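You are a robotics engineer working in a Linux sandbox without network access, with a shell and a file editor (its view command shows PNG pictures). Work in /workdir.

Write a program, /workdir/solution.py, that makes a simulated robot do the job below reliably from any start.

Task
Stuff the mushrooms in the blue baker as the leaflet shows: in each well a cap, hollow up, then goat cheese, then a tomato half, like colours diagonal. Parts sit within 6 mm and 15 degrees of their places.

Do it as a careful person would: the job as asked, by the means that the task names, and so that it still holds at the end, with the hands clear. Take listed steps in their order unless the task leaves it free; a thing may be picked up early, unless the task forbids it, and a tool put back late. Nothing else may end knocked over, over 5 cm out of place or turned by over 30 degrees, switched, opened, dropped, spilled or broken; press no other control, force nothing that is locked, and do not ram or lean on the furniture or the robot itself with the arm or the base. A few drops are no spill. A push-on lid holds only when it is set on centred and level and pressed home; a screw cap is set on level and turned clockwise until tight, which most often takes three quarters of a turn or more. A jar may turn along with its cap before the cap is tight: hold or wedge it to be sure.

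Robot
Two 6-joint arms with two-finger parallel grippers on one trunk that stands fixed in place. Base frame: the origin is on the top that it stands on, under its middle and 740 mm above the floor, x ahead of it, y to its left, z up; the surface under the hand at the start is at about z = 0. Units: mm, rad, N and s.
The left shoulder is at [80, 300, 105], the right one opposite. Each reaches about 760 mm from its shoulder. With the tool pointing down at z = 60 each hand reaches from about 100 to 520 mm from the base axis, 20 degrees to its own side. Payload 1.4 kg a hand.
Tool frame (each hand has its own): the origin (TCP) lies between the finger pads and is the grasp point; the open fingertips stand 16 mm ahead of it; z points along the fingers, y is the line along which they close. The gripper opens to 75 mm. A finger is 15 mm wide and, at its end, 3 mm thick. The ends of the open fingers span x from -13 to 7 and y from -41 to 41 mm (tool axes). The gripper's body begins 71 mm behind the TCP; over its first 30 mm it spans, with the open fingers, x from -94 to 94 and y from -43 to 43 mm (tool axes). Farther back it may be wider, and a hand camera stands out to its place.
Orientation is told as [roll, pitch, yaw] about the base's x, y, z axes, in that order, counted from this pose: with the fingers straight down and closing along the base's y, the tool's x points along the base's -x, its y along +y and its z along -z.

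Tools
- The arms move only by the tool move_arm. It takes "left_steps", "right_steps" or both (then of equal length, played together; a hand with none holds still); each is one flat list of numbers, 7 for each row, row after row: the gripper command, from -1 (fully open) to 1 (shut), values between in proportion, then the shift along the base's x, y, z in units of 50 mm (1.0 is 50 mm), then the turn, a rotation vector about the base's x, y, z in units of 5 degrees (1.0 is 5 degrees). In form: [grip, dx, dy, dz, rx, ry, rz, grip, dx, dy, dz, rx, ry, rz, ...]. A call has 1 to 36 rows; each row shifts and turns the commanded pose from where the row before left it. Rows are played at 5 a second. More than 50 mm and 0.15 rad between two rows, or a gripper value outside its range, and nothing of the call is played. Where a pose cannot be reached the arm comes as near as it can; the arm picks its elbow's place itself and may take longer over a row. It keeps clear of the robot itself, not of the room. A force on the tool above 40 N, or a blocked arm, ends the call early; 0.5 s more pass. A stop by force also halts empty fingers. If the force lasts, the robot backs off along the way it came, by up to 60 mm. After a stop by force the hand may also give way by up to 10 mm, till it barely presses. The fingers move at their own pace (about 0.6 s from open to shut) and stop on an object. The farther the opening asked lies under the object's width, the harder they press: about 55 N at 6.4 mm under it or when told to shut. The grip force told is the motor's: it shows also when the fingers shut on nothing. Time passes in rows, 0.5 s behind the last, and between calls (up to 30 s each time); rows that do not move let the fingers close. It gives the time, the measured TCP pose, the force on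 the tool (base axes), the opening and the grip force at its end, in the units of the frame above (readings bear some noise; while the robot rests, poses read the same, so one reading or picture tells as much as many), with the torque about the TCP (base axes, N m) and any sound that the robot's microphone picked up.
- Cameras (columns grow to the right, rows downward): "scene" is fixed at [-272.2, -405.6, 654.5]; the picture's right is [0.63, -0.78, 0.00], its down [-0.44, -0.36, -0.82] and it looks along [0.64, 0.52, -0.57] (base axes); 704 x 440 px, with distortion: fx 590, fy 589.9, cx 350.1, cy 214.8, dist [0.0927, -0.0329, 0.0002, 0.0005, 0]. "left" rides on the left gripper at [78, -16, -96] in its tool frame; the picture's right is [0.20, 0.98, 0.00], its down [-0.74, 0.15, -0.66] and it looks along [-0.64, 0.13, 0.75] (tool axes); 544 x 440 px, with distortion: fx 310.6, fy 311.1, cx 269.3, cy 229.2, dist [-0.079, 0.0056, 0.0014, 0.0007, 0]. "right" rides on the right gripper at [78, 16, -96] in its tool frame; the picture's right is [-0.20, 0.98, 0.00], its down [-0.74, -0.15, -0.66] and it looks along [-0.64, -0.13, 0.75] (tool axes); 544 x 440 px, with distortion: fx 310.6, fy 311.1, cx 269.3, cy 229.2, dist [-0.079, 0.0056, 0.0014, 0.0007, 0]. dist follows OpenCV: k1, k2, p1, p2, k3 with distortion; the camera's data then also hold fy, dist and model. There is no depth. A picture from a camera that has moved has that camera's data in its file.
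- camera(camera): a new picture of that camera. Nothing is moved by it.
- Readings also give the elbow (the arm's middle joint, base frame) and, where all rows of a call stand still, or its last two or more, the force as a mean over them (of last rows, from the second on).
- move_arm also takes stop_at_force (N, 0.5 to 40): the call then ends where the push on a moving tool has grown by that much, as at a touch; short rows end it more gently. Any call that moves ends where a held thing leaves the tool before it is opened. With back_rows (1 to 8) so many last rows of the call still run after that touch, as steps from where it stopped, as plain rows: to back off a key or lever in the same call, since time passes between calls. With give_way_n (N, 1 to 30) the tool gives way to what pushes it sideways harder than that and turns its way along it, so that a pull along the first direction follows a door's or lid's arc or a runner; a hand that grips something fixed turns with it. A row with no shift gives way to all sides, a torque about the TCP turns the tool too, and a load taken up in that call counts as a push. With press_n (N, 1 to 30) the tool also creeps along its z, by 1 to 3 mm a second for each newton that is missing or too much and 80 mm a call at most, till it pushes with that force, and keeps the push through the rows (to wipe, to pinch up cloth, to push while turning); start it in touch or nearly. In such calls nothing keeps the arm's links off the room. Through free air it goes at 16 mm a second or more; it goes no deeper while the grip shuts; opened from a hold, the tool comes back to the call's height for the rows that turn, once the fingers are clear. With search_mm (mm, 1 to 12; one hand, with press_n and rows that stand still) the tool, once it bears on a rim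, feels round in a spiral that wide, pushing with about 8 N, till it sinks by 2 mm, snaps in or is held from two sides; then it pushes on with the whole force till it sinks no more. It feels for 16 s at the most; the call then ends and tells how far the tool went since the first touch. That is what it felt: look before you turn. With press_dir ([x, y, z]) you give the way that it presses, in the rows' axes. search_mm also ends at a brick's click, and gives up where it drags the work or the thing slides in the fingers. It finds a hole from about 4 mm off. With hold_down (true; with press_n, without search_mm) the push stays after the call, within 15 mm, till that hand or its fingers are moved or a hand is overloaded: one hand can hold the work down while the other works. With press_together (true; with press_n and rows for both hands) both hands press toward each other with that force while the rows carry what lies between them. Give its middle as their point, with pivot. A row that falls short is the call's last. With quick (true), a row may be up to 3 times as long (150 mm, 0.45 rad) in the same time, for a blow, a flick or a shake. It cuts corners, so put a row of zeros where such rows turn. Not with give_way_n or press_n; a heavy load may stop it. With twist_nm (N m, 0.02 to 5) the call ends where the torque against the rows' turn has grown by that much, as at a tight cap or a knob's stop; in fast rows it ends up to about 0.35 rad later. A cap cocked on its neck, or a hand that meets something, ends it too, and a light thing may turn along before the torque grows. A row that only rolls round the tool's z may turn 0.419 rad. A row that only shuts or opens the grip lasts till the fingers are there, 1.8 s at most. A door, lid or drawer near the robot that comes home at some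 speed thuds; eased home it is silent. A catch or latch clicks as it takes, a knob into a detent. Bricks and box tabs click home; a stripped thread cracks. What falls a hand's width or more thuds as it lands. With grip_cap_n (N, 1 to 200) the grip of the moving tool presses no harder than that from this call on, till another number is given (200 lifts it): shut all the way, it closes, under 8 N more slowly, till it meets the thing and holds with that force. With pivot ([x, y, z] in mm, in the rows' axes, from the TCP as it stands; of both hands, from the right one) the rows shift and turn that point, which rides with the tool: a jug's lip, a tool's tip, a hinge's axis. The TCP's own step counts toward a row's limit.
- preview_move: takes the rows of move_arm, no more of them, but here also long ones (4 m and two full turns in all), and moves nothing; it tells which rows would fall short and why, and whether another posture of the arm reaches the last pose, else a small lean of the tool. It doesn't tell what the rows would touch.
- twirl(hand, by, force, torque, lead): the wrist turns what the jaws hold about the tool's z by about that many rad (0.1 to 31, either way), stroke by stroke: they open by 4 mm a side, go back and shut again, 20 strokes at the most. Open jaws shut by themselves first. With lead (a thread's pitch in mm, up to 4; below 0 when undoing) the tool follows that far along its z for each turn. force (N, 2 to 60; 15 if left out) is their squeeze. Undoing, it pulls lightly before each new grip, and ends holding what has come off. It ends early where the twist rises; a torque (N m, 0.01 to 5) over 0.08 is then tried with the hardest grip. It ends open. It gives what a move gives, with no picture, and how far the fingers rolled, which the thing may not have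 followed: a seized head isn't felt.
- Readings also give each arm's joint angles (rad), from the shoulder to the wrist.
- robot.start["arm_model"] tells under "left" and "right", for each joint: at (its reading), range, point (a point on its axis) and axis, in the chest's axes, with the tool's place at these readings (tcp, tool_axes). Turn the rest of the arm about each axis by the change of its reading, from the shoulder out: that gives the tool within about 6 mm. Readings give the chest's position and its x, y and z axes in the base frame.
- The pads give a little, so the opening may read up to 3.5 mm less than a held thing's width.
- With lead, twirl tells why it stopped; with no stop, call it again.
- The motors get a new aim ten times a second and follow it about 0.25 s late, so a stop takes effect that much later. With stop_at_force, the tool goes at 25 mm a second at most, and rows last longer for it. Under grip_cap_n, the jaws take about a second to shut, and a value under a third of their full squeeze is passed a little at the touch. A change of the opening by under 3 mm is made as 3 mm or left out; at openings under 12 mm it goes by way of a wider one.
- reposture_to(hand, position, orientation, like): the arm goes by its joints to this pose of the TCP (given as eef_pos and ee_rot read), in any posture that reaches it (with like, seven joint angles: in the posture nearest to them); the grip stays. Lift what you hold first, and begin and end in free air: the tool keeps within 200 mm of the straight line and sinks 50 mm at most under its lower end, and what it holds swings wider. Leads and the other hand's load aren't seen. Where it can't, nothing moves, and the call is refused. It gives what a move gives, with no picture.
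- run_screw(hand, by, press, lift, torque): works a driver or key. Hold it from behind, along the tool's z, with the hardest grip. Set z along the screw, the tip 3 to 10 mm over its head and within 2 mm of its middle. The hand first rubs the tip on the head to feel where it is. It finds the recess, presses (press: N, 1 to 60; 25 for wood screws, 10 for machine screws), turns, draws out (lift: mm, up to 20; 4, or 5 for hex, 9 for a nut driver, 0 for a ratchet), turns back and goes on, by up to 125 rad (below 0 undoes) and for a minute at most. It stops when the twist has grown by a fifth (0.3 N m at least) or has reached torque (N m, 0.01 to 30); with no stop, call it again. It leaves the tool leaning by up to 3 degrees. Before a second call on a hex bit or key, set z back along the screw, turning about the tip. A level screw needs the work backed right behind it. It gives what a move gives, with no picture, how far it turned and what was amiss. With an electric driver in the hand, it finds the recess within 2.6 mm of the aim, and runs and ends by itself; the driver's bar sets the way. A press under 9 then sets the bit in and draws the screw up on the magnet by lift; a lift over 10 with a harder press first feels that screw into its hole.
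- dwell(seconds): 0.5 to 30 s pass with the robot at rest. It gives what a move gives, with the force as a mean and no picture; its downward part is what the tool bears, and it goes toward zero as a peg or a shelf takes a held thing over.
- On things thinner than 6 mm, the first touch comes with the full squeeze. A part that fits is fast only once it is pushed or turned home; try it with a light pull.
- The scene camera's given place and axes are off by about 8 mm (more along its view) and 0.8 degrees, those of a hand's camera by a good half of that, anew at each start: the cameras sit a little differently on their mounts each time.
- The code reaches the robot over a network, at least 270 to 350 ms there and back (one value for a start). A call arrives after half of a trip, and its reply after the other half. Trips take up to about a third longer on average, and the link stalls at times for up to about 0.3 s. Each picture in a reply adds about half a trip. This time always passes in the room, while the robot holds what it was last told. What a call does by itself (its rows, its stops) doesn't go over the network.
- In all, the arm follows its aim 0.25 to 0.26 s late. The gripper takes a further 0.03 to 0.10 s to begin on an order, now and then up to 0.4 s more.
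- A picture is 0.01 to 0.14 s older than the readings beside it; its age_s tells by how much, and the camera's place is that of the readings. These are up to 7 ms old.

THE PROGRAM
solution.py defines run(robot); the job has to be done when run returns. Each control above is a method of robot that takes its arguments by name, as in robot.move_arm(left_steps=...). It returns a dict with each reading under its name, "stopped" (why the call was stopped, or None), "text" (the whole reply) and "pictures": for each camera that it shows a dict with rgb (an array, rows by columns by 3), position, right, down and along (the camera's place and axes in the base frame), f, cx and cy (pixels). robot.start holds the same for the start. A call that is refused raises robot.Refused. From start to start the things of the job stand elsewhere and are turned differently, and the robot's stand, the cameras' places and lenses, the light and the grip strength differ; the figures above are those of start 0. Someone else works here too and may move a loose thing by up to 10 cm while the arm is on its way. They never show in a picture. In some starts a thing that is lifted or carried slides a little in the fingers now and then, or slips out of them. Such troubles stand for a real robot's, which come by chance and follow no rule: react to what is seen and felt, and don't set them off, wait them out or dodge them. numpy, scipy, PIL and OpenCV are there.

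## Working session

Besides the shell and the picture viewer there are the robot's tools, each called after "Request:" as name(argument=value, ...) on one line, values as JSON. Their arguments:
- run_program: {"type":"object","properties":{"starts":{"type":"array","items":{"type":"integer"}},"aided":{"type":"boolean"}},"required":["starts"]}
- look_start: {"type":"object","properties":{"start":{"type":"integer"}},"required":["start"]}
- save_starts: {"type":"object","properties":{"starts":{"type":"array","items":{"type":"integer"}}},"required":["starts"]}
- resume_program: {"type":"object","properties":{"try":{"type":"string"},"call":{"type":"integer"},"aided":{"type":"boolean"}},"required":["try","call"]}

Start 0 reads:
t: 0.0
left_eef_pos: [398.6, 296.4, 110.8]
left_ee_rot: [-0.004, 0.021, 0.0]
left_ft_force: [0.0, -0.6, 0.0]
left_torque: [0.01, 0.03, 0.0]
left_finger_gap: 75.0
left_finger_force: 0.1
left_joint angles: [0.007, 0.452, 0.0, 1.328, 1.382, 1.567, 0.007]
left_elbow: [195.1, 298.9, 342.0]
right_eef_pos: [397.6, -296.8, 117.6]
right_ee_rot: [0.004, 0.035, 0.0]
right_ft_force: [0.5, -0.4, 0.7]
right_torque: [-0.03, 0.0, -0.01]
right_finger_gap: 75.0
right_finger_force: 0.0
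right_joint angles: [0.007, 0.464, 0.0, 1.286, 1.426, 1.567, 0.007]
right_elbow: [198.0, -298.9, 341.0]
chest position: [-0.1, -0.1, 104.9]
chest axes: [[1.0, 0.0, 0.0], [0.0, 1.0, 0.0], [0.0, 0.0, 1.0]]
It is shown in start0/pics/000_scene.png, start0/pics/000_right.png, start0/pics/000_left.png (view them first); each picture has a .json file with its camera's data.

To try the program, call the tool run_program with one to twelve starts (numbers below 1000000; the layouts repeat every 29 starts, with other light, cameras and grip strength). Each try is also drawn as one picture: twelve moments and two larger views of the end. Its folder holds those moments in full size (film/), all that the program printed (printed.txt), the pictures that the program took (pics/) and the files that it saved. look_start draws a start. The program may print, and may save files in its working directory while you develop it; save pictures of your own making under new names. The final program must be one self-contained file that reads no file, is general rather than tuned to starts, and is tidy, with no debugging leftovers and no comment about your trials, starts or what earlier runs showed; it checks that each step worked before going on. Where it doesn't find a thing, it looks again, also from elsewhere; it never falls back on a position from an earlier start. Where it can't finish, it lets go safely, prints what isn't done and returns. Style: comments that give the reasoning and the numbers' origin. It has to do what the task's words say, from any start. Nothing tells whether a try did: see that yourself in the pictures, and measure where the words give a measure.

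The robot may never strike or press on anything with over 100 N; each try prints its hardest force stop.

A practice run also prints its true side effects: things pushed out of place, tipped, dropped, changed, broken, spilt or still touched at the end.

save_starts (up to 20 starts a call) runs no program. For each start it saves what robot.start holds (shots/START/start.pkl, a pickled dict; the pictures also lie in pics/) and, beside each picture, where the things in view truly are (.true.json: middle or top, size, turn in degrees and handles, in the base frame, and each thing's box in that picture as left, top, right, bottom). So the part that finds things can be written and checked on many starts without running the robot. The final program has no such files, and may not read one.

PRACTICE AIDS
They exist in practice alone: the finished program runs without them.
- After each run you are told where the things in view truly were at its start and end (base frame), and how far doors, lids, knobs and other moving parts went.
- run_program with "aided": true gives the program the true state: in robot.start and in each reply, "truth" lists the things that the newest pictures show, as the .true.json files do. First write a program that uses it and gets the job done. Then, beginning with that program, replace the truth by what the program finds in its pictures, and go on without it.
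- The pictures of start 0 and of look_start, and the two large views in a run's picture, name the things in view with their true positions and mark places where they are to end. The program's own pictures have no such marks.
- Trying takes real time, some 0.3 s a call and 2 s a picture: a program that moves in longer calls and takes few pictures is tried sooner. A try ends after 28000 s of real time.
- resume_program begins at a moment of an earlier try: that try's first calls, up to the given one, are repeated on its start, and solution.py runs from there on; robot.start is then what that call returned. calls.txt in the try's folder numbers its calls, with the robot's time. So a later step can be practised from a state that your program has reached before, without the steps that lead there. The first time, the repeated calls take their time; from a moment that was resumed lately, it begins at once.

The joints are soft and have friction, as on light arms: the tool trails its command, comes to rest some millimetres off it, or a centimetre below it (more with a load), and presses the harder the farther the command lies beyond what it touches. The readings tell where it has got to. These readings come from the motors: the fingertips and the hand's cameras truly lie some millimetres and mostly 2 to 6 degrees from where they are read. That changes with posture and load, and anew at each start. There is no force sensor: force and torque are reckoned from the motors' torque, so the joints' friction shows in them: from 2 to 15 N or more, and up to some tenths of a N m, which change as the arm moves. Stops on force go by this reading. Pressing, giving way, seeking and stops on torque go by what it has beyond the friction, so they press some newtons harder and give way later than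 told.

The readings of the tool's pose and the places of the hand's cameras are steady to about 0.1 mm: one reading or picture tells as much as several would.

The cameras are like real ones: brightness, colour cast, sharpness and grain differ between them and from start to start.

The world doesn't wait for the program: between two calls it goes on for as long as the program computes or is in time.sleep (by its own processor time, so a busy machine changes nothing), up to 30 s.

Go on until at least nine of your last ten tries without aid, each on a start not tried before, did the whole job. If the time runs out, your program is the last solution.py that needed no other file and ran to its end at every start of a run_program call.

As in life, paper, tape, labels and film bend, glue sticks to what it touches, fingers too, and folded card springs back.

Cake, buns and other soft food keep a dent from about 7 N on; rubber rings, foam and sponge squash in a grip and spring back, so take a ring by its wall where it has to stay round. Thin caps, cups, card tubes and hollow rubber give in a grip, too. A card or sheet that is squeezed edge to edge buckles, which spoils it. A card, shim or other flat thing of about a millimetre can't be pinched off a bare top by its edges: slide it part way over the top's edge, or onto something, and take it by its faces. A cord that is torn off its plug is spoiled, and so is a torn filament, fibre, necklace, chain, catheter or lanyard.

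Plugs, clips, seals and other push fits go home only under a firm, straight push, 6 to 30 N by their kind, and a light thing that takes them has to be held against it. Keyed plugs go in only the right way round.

```bash
cd /workdir; ls -laR . | head -50; cat start0/pics/*.json; python3 -c "import numpy, scipy, cv2, PIL; print(numpy.__version__, scipy.__version__, cv2.__version__, PIL.__version__)"; nproc; free -g
```

```text
.:
total 16
drwxr-xr-x  4 agent agent 4096 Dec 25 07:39 .
drwxr-xr-x 22 root  root  4096 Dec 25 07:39 ..
drwxr-xr-x  2 agent agent 4096 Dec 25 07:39 pics
drwxr-xr-x  3 agent agent 4096 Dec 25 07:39 start0

./pics:
total 8
drwxr-xr-x 2 agent agent 4096 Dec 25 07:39 .
drwxr-xr-x 4 agent agent 4096 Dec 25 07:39 ..

./start0:
total 12
drwxr-xr-x 3 agent agent 4096 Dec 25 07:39 .
drwxr-xr-x 4 agent agent 4096 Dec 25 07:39 ..
drwxr-xr-x 2 agent agent 4096 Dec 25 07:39 pics

./start0/pics:
total 1244
drwxr-xr-x 2 agent agent   4096 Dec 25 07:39 .
drwxr-xr-x 3 agent agent   4096 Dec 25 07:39 ..
-rw-r--r-- 1 agent agent    270 Jan  1  1970 000_left.json
-rw-r--r-- 1 agent agent 331669 Jan  1  1970 000_left.png
-rw-r--r-- 1 agent agent    275 Jan  1  1970 000_right.json
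-rw-r--r-- 1 agent agent 382663 Jan  1  1970 000_right.png
-rw-r--r-- 1 agent agent    273 Jan  1  1970 000_scene.json
-rw-r--r-- 1 agent agent 534571 Jan  1  1970 000_scene.png
{"position": [322.7, 280.3, 209.1], "right": [-0.204, 0.979, 0.0002], "down": [0.7516, 0.1565, 0.6408], "along": [0.6273, 0.1308, -0.7678], "f": 310.6, "cx": 269.3, "cy": 229.2, "fy": 311.1, "dist": [-0.079, 0.0056, 0.0014, 0.0007, 0], "model": "radial", "age_s": 0.051}{"position": [323.0, -280.6, 217.0], "right": [0.2021, 0.9794, -0.0038], "down": [0.7611, -0.1546, 0.6301], "along": [0.6165, -0.1302, -0.7765], "f": 310.6, "cx": 269.3, "cy": 229.2, "fy": 311.1, "dist": [-0.079, 0.0056, 0.0014, 0.0007, 0], "model": "radial", "age_s": 0.048}{"position": [-272.2, -405.6, 654.5], "right": [0.6314, -0.7754, 0.0], "down": [-0.4404, -0.3586, -0.823], "along": [0.6382, 0.5197, -0.568], "f": 590.0, "cx": 350.1, "cy": 214.8, "fy": 589.9, "dist": [0.0927, -0.0329, 0.0002, 0.0005, 0], "model": "radial", "age_s": 0.072}2.3.5 1.16.1 4.12.0 12.3.0
2
               total        used        free      shared  buff/cache   available
Mem:               3           0           3           0           0           3
Swap:              0           0           0
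```

View /workdir/start0/pics/000_scene.png

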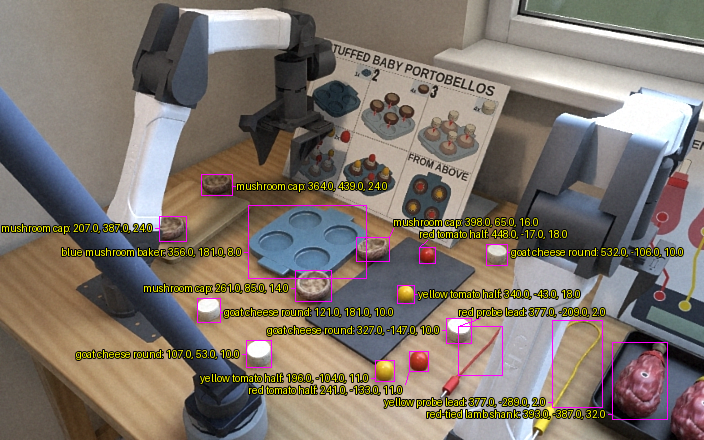

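View /workdir/start0/pics/000_right.png

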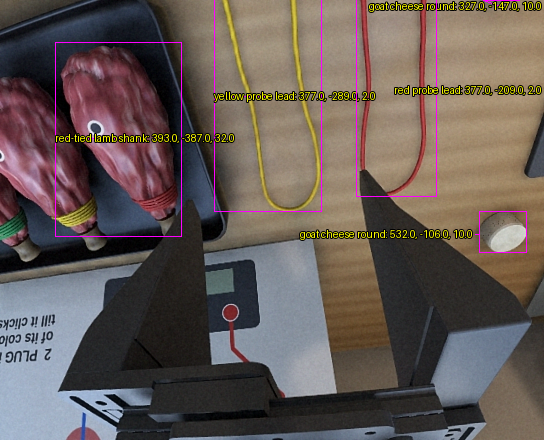

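View /workdir/start0/pics/000_left.png

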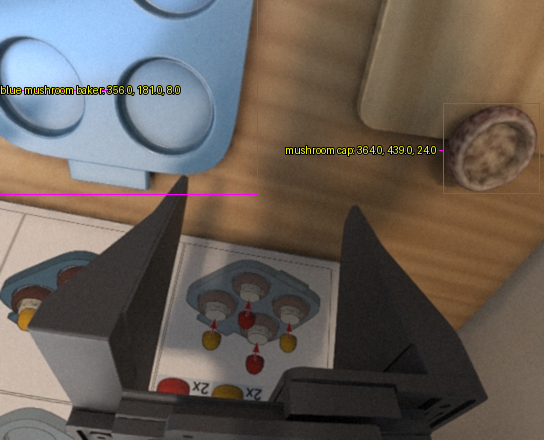

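Request:
save_starts(starts=[0,1,2,3,4,5,6,7,8,9,10,11,12,13,14])

```text
shots/0: start.pkl, pics/000_scene.true.json, pics/000_right.true.json, pics/000_left.true.json
shots/1: start.pkl, pics/000_scene.true.json, pics/000_right.true.json, pics/000_left.true.json
shots/2: start.pkl, pics/000_scene.true.json, pics/000_right.true.json, pics/000_left.true.json
shots/3: start.pkl, pics/000_scene.true.json, pics/000_right.true.json, pics/000_left.true.json
shots/4: start.pkl, pics/000_scene.true.json, pics/000_right.true.json, pics/000_left.true.json
shots/5: start.pkl, pics/000_scene.true.json, pics/000_right.true.json, pics/000_left.true.json
shots/6: start.pkl, pics/000_scene.true.json, pics/000_right.true.json, pics/000_left.true.json
shots/7: start.pkl, pics/000_scene.true.json, pics/000_right.true.json, pics/000_left.true.json
shots/8: start.pkl, pics/000_scene.true.json, pics/000_right.true.json, pics/000_left.true.json
shots/9: start.pkl, pics/000_scene.true.json, pics/000_right.true.json, pics/000_left.true.json
shots/10: start.pkl, pics/000_scene.true.json, pics/000_right.true.json, pics/000_left.true.json
shots/11: start.pkl, pics/000_scene.true.json, pics/000_right.true.json, pics/000_left.true.json
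shots/12: start.pkl, pics/000_scene.true.json, pics/000_right.true.json, pics/000_left.true.json
shots/13: start.pkl, pics/000_scene.true.json, pics/000_right.true.json, pics/000_left.true.json
shots/14: start.pkl, pics/000_scene.true.json, pics/000_right.true.json, pics/000_left.true.json
```

Request:
look_start(start=1)

```text
t: 0.0
left_eef_pos: [397.7, 297.0, 109.8]
left_ee_rot: [-0.004, 0.023, 0.002]
left_ft_force: [0.6, 0.1, -0.5]
left_torque: [0.02, -0.03, -0.03]
left_finger_gap: 74.9
left_finger_force: 0.2
left_joint angles: [0.007, 0.45, 0.0, 1.337, 1.377, 1.567, 0.007]
left_elbow: [195.0, 299.0, 343.0]
right_eef_pos: [397.6, -296.9, 118.0]
right_ee_rot: [0.005, 0.035, 0.0]
right_ft_force: [0.3, -0.4, 0.9]
right_torque: [0.01, 0.0, 0.02]
right_finger_gap: 74.9
right_finger_force: 0.0
right_joint angles: [0.007, 0.464, 0.0, 1.285, 1.428, 1.566, 0.005]
right_elbow: [197.8, -299.1, 341.2]
chest position: [0.0, -0.0, 105.1]
chest axes: [[1.0, 0.0, 0.0], [0.0, 1.0, 0.0], [0.0, 0.0, 1.0]]
pictures: runs/002_start1/pics/000_scene.png, runs/002_start1/pics/000_right.png, runs/002_start1/pics/000_left.png
```

Request:
save_starts(starts=[15,16,17,18,19,20,21,22,23,24,25,26,27,28])

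```text
shots/15: start.pkl, pics/000_scene.true.json, pics/000_right.true.json, pics/000_left.true.json
shots/16: start.pkl, pics/000_scene.true.json, pics/000_right.true.json, pics/000_left.true.json
shots/17: start.pkl, pics/000_scene.true.json, pics/000_right.true.json, pics/000_left.true.json
shots/18: start.pkl, pics/000_scene.true.json, pics/000_right.true.json, pics/000_left.true.json
shots/19: start.pkl, pics/000_scene.true.json, pics/000_right.true.json, pics/000_left.true.json
shots/20: start.pkl, pics/000_scene.true.json, pics/000_right.true.json, pics/000_left.true.json
shots/21: start.pkl, pics/000_scene.true.json, pics/000_right.true.json, pics/000_left.true.json
shots/22: start.pkl, pics/000_scene.true.json, pics/000_right.true.json, pics/000_left.true.json
shots/23: start.pkl, pics/000_scene.true.json, pics/000_right.true.json, pics/000_left.true.json
shots/24: start.pkl, pics/000_scene.true.json, pics/000_right.true.json, pics/000_left.true.json
shots/25: start.pkl, pics/000_scene.true.json, pics/000_right.true.json, pics/000_left.true.json
shots/26: start.pkl, pics/000_scene.true.json, pics/000_right.true.json, pics/000_left.true.json
shots/27: start.pkl, pics/000_scene.true.json, pics/000_right.true.json, pics/000_left.true.json
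shots/28: start.pkl, pics/000_scene.true.json, pics/000_right.true.json, pics/000_left.true.json
```

```bash
cd /workdir; ls shots/0 shots/0/pics; cat shots/0/pics/000_scene.true.json; echo; python3 -c "
import pickle
s=pickle.load(open('shots/0/start.pkl','rb'))
def show(d,ind=0):
    for k,v in d.items():
        if isinstance(v,dict):
            print(' '*ind+str(k)+':'); show(v,ind+2)
        elif hasattr(v,'shape') and v.size>20: print(' '*ind+str(k),v.shape,v.dtype)
        else: print(' '*ind+str(k),repr(v))
show(s)
"
```

```text
shots/0:
pics
start.pkl

shots/0/pics:
000_left.json
000_left.png
000_left.true.json
000_right.json
000_right.png
000_right.true.json
000_scene.json
000_scene.png
000_scene.true.json
{"time_s": 0.0, "things": [{"name": "blue mushroom baker", "centre": [356.0, 181.0, 8.0], "size": [176.0, 212.0, 15.0], "yaw": -87.0, "tilt": 0, "foot_top_z": [0.0, 15.0], "box": [248, 205, 366, 278]}, {"name": "mushroom cap", "centre": [364.0, 439.0, 24.0], "size": [59.0, 59.0, 24.0], "yaw": 50.0, "tilt": 0, "foot_top_z": [12.0, 36.0], "box": [201, 174, 232, 195]}, {"name": "goat cheese round", "centre": [532.0, -106.0, 10.0], "size": [34.0, 34.0, 20.0], "yaw": -98.0, "tilt": 0, "foot_top_z": [0.0, 20.0], "box": [486, 244, 507, 265]}, {"name": "red tomato half", "centre": [448.0, -17.0, 18.0], "size": [27.0, 26.0, 21.0], "yaw": -127.0, "tilt": 0, "foot_top_z": [7.0, 28.0], "box": [419, 247, 435, 263]}, {"name": "mushroom cap", "centre": [261.0, 85.0, 14.0], "size": [59.0, 59.0, 24.0], "yaw": -138.0, "tilt": 7, "foot_top_z": [-2.0, 30.0], "box": [295, 270, 331, 301]}, {"name": "goat cheese round", "centre": [107.0, 53.0, 10.0], "size": [34.0, 34.0, 20.0], "yaw": -102.0, "tilt": 0, "foot_top_z": [0.0, 20.0], "box": [246, 340, 271, 367]}, {"name": "yellow tomato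 half", "centre": [340.0, -43.0, 18.0], "size": [27.0, 26.0, 21.0], "yaw": 143.0, "tilt": 0, "foot_top_z": [7.0, 28.0], "box": [397, 285, 414, 303]}, {"name": "mushroom cap", "centre": [207.0, 387.0, 24.0], "size": [59.0, 59.0, 24.0], "yaw": 135.0, "tilt": 0, "foot_top_z": [12.0, 36.0], "box": [159, 216, 186, 241]}, {"name": "goat cheese round", "centre": [327.0, -147.0, 10.0], "size": [34.0, 34.0, 20.0], "yaw": 169.0, "tilt": 0, "foot_top_z": [0.0, 20.0], "box": [446, 318, 471, 343]}, {"name": "yellow tomato half", "centre": [196.0, -104.0, 11.0], "size": [27.0, 26.0, 21.0], "yaw": 0.0, "tilt": 0, "foot_top_z": [0.0, 21.0], "box": [375, 360, 394, 381]}, {"name": "mushroom cap", "centre": [398.0, 65.0, 16.0], "size": [59.0, 59.0, 24.0], "yaw": 149.0, "tilt": 16, "foot_top_z": [-7.0, 38.0], "box": [356, 237, 389, 261]}, {"name": "goat cheese round", "centre": [121.0, 181.0, 10.0], "size": [34.0, 34.0, 20.0], "yaw": 51.0, "tilt": 0, "foot_top_z": [0.0, 20.0], "box": [197, 298, 220, 322]}, {"name": "red tomato half", "centre": [241.0, -133.0, 11.0], "size": [27.0, 26.0, 21.0], "yaw": 82.0, "tilt": 0, "foot_top_z": [0.0, 21.0], "box": [409, 351, 428, 371]}, {"name": "yellow probe lead", "centre": [377.0, -289.0, 2.0], "corners": [[254.0, -270.0, 6.0], [288.0, -310.0, 6.0], [472.0, -305.0, 2.0], [469.0, -278.0, 2.0]], "top_z": 6.0, "box": [552, 320, 602, 407]}, {"name": "red-tied lamb shank", "centre": [393.0, -387.0, 32.0], "size": [135.0, 55.0, 55.0], "yaw": 0.0, "tilt": 0, "foot_top_z": [4.0, 59.0], "box": [612, 342, 667, 419]}, {"name": "red probe lead", "centre": [377.0, -209.0, 2.0], "corners": [[254.0, -190.0, 6.0], [288.0, -230.0, 6.0], [470.0, -224.0, 2.0], [469.0, -198.0, 2.0]], "top_z": 6.0, "box": [458, 326, 502, 375]}]}
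stopped None
text 't: 0.0\nleft_eef_pos: [398.6, 296.4, 110.8]\nleft_ee_rot: [-0.004, 0.021, 0.0]\nleft_ft_force: [0.0, -0.6, 0.0]\nleft_torque: [0.01, 0.03, 0.0]\nleft_finger_gap: 75.0\nleft_finger_force: 0.1\nleft_joint angles: [0.007, 0.452, 0.0, 1.328, 1.382, 1.567, 0.007]\nleft_elbow: [195.1, 298.9, 342.0]\nright_eef_pos: [397.6, -296.8, 117.6]\nright_ee_rot: [0.004, 0.035, 0.0]\nright_ft_force: [0.5, -0.4, 0.7]\nright_torque: [-0.03, 0.0, -0.01]\nright_finger_gap: 75.0\nright_finger_force: 0.0\nright_joint angles: [0.007, 0.464, 0.0, 1.286, 1.426, 1.567, 0.007]\nright_elbow: [198.0, -298.9, 341.0]\nchest position: [-0.1, -0.1, 104.9]\nchest axes: [[1.0, 0.0, 0.0], [0.0, 1.0, 0.0], [0.0, 0.0, 1.0]]'
t 0.0
left_eef_pos [398.6, 296.4, 110.8]
left_ee_rot [-0.004, 0.021, 0.0]
left_ft_force [0.0, -0.6, 0.0]
left_torque [0.01, 0.03, 0.0]
left_finger_gap 75.0
left_finger_force 0.1
left_joint angles [0.007, 0.452, 0.0, 1.328, 1.382, 1.567, 0.007]
left_elbow [195.1, 298.9, 342.0]
right_eef_pos [397.6, -296.8, 117.6]
right_ee_rot [0.004, 0.035, 0.0]
right_ft_force [0.5, -0.4, 0.7]
right_torque [-0.03, 0.0, -0.01]
right_finger_gap 75.0
right_finger_force 0.0
right_joint angles [0.007, 0.464, 0.0, 1.286, 1.426, 1.567, 0.007]
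right_elbow [198.0, -298.9, 341.0]
chest position [-0.1, -0.1, 104.9]
chest axes [[1.0, 0.0, 0.0], [0.0, 1.0, 0.0], [0.0, 0.0, 1.0]]
pictures:
  scene:
    position array([-272.2, -405.6,  654.5])
    right array([ 0.6314, -0.7754,  0.    ])
    down array([-0.4404, -0.3586, -0.823 ])
    along array([ 0.6382,  0.5197, -0.568 ])
    f 590.0
    cx 350.1
    cy 214.8
    fy 589.9
    dist array([ 0.0927, -0.0329,  0.0002,  0.0005,  0.    ])
    model 'radial'
    age_s 0.072
    rgb (440, 704, 3) uint8
  right:
    position array([ 323. , -280.6,  217. ])
    right array([ 0.2021,  0.9794, -0.0038])
    down array([ 0.7611, -0.1546,  0.6301])
    along array([ 0.6165, -0.1302, -0.7765])
    f 310.6
    cx 269.3
    cy 229.2
    fy 311.1
    dist array([-0.079 ,  0.0056,  0.0014,  0.0007,  0.    ])
    model 'radial'
    age_s 0.048
    rgb (440, 544, 3) uint8
  left:
    position array([322.7, 280.3, 209.1])
    right array([-2.04e-01,  9.79e-01,  2.00e-04])
    down array([0.7516, 0.1565, 0.6408])
    along array([ 0.6273,  0.1308, -0.7678])
    f 310.6
    cx 269.3
    cy 229.2
    fy 311.1
    dist array([-0.079 ,  0.0056,  0.0014,  0.0007,  0.    ])
    model 'radial'
    age_s 0.051
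    rgb (440, 544, 3) uint8
arm_model:
  left:
    at [0.0075, 0.45256, 0.0, 1.32802, 1.38178, 1.56643, 0.00768]
    range [[-2.58309, 3.01942], [-1.53589, 2.05949], [0.0, 0.0], [0.03491, 3.05433], [-1.53589, 1.53589], [0.03491, 3.10669], [-2.05949, 2.05949]]
    point [[60.0, 300.0, -40.9], [80.0, 299.8, 0.0], [80.0, 299.8, 0.0], [195.4, 299.0, 237.5], [447.5, 297.1, 245.1], [485.5, 296.8, 170.3], [445.3, 297.0, 135.8]]
    axis [[0.0, 0.0, -1.0], [0.0075, 1.0, 0.0], [0.0, 0.0, 0.0], [0.0075, 1.0, 0.0], [0.0075, 1.0, 0.0], [0.9998, -0.0075, -0.0208], [0.0208, 0.0041, 0.9998]]
    slides [False, False, False, False, False, False, False]
    tcp [398.6, 296.4, 5.8]
    tool_axes [[-0.9998, -0.0002, 0.0208], [-0.0003, 1.0, -0.0041], [-0.0208, -0.0041, -0.9998]]
  right:
    at [0.00698, 0.46478, 0.0, 1.28613, 1.42628, 1.56713, 0.00681]
    range [[-2.58309, 3.01942], [-1.53589, 2.05949], [0.0, 0.0], [0.03491, 3.05433], [-1.53589, 1.53589], [0.03491, 3.10669], [-2.05949, 2.05949]]
    point [[60.0, -300.0, -40.9], [80.0, -299.8, 0.0], [80.0, -299.8, 0.0], [198.3, -299.0, 236.0], [450.1, -297.3, 251.2], [486.9, -297.0, 175.8], [446.2, -297.2, 142.0]]
    axis [[0.0, 0.0, 1.0], [-0.007, 1.0, 0.0], [0.0, 0.0, 0.0], [-0.007, 1.0, 0.0], [-0.007, 1.0, 0.0], [-0.9993, -0.007, 0.0355], [-0.0355, 0.0034, -0.9994]]
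    slides [False, False, False, False, False, False, False]
    tcp [397.6, -296.7, 12.6]
    tool_axes [[-0.9994, -0.0001, 0.0355], [0.0, 1.0, 0.0034], [-0.0355, 0.0034, -0.9994]]
```

View /workdir/runs/002_start1/pics/000_scene.png

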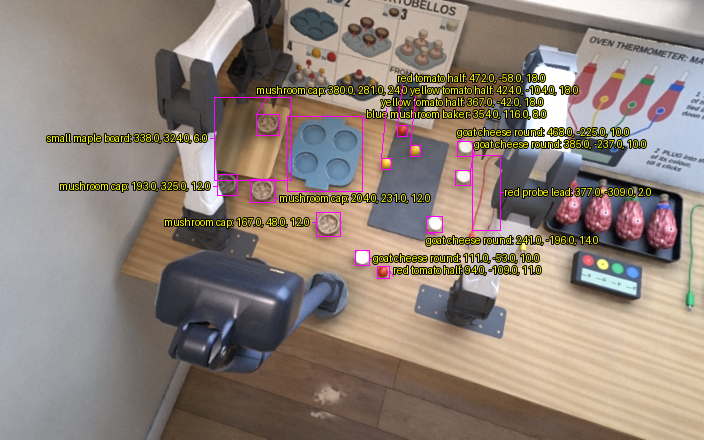

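```bash
cd /workdir; mkdir -p work; cat > work/mont.py <<'E'
import pickle, numpy as np, cv2
for k in range(5):
    ims=[]
    for i in range(k*6,k*6+6):
        if i<29:
            s=pickle.load(open(f'shots/{i}/start.pkl','rb'))
            im=s['pictures']['scene']['rgb'][:,:,::-1].copy()
            cv2.putText(im,str(i),(5,25),0,1,(0,255,255),2)
            print(i,im.shape,s['pictures']['scene']['position'],s['pictures']['scene']['f'],s['pictures']['left']['f'],s['pictures']['left']['rgb'].shape,s['left_eef_pos'],s['right_eef_pos'])
        else: im=np.zeros_like(ims[0])
        ims.append(cv2.resize(im,(704,440)))
    cv2.imwrite(f'work/m{k}.png',np.vstack([np.hstack(ims[j*2:j*2+2]) for j in range(3)]))
E
python3 work/mont.py
```

```text
0 (440, 704, 3) [-272.2 -405.6  654.5] 590.0 310.6 (440, 544, 3) [398.6, 296.4, 110.8] [397.6, -296.8, 117.6]
1 (440, 704, 3) [-147.5 -106.4 1008.2] 434.2 310.6 (440, 544, 3) [397.7, 297.0, 109.8] [397.6, -296.9, 118.0]
2 (440, 704, 3) [-157.3  187.8 1359.9] 590.0 310.6 (440, 544, 3) [396.1, 296.9, 110.1] [397.6, -297.0, 118.6]
3 (440, 704, 3) [ -77.9 -162.5 1057.9] 536.2 310.6 (440, 544, 3) [396.8, 296.4, 110.0] [397.1, -296.4, 118.3]
4 (440, 704, 3) [ -17.3 -117.1 1036. ] 534.3 310.6 (440, 544, 3) [396.1, 296.7, 110.5] [396.7, -296.7, 118.8]
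5 (440, 704, 3) [ -12.1 -200.1 1049.9] 427.9 310.6 (440, 544, 3) [397.4, 296.5, 106.8] [397.9, -296.7, 117.7]
6 (440, 704, 3) [-341.  -435.5  704.8] 590.0 310.6 (440, 544, 3) [397.6, 297.1, 110.2] [397.4, -297.1, 118.8]
7 (440, 704, 3) [ -72.2 -410.2  872. ] 590.0 310.6 (440, 544, 3) [392.5, 296.7, 110.6] [397.3, -296.4, 118.2]
8 (440, 704, 3) [  31.   223.3 1103.2] 509.0 310.6 (440, 544, 3) [397.4, 296.6, 110.0] [397.7, -297.1, 118.4]
9 (440, 704, 3) [ -26.1 -160.2 1045.2] 590.0 310.6 (440, 544, 3) [397.0, 296.4, 104.5] [398.7, -296.9, 116.4]
10 (440, 704, 3) [  58.9  -54.4 1068.5] 394.9 310.6 (440, 544, 3) [397.5, 296.7, 110.1] [398.3, -296.4, 118.3]
11 (440, 704, 3) [ -74.2  -67.8 1035.8] 512.7 310.6 (440, 544, 3) [398.1, 296.5, 114.9] [398.3, -297.0, 117.6]
12 (440, 704, 3) [-101.8   25.   612.1] 316.7 310.6 (440, 544, 3) [395.4, 299.7, 110.3] [397.4, -296.4, 118.0]
13 (440, 704, 3) [-197.6  338.2 1343.4] 590.0 310.6 (440, 544, 3) [397.3, 296.3, 106.3] [397.4, -296.8, 117.6]
14 (440, 704, 3) [-313.8 -543.4  378.4] 590.0 310.6 (440, 544, 3) [396.7, 296.8, 110.5] [396.4, -296.5, 118.9]
15 (440, 704, 3) [   9.1 -113.6  989.5] 537.0 310.6 (440, 544, 3) [398.6, 296.7, 113.0] [394.6, -296.3, 120.9]
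16 (440, 704, 3) [  63.2 -102.4 1020. ] 421.2 310.6 (440, 544, 3) [398.3, 296.8, 107.2] [397.5, -296.6, 115.9]
17 (440, 704, 3) [  28.9  223.  1063.9] 575.9 310.6 (440, 544, 3) [394.8, 296.1, 126.1] [398.1, -296.2, 127.3]
18 (440, 704, 3) [   8.9 -112.9 1017.4] 434.7 310.6 (440, 544, 3) [396.7, 296.4, 107.8] [398.2, -296.9, 116.9]
19 (440, 704, 3) [  74.6  267.7 1056.7] 552.1 310.6 (440, 544, 3) [396.3, 296.7, 109.3] [397.9, -296.2, 117.3]
20 (440, 704, 3) [  -9.3 -431.1  869.1] 590.0 310.6 (440, 544, 3) [397.5, 296.3, 109.6] [396.9, -296.5, 118.3]
21 (440, 704, 3) [-113.6 -263.5  908.4] 553.1 310.6 (440, 544, 3) [398.6, 296.2, 110.6] [397.9, -297.2, 117.8]
22 (440, 704, 3) [-278.1 -591.5  477.6] 590.0 310.6 (440, 544, 3) [398.2, 296.2, 102.5] [398.4, -296.9, 115.8]
23 (440, 704, 3) [-133.3  385.  1367.7] 590.0 310.6 (440, 544, 3) [396.6, 296.7, 110.4] [396.7, -297.1, 118.9]
24 (440, 704, 3) [-375.2 -782.7  857.1] 590.0 310.6 (440, 544, 3) [397.9, 296.6, 109.1] [397.5, -296.3, 117.7]
25 (440, 704, 3) [  52.5 -395.9  872.2] 590.0 310.6 (440, 544, 3) [396.5, 296.3, 110.5] [396.9, -296.6, 119.3]
26 (440, 704, 3) [  43.2  -73.6 1063.4] 373.1 310.6 (440, 544, 3) [398.3, 296.6, 107.1] [398.4, -296.3, 117.7]
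27 (440, 704, 3) [ -58.2 -359.7  860.9] 590.0 310.6 (440, 544, 3) [396.0, 296.8, 109.5] [397.3, -296.9, 118.0]
28 (440, 704, 3) [-125.6 -188.5 1008.2] 428.5 310.6 (440, 544, 3) [397.7, 296.8, 109.8] [397.3, -296.6, 117.9]
```

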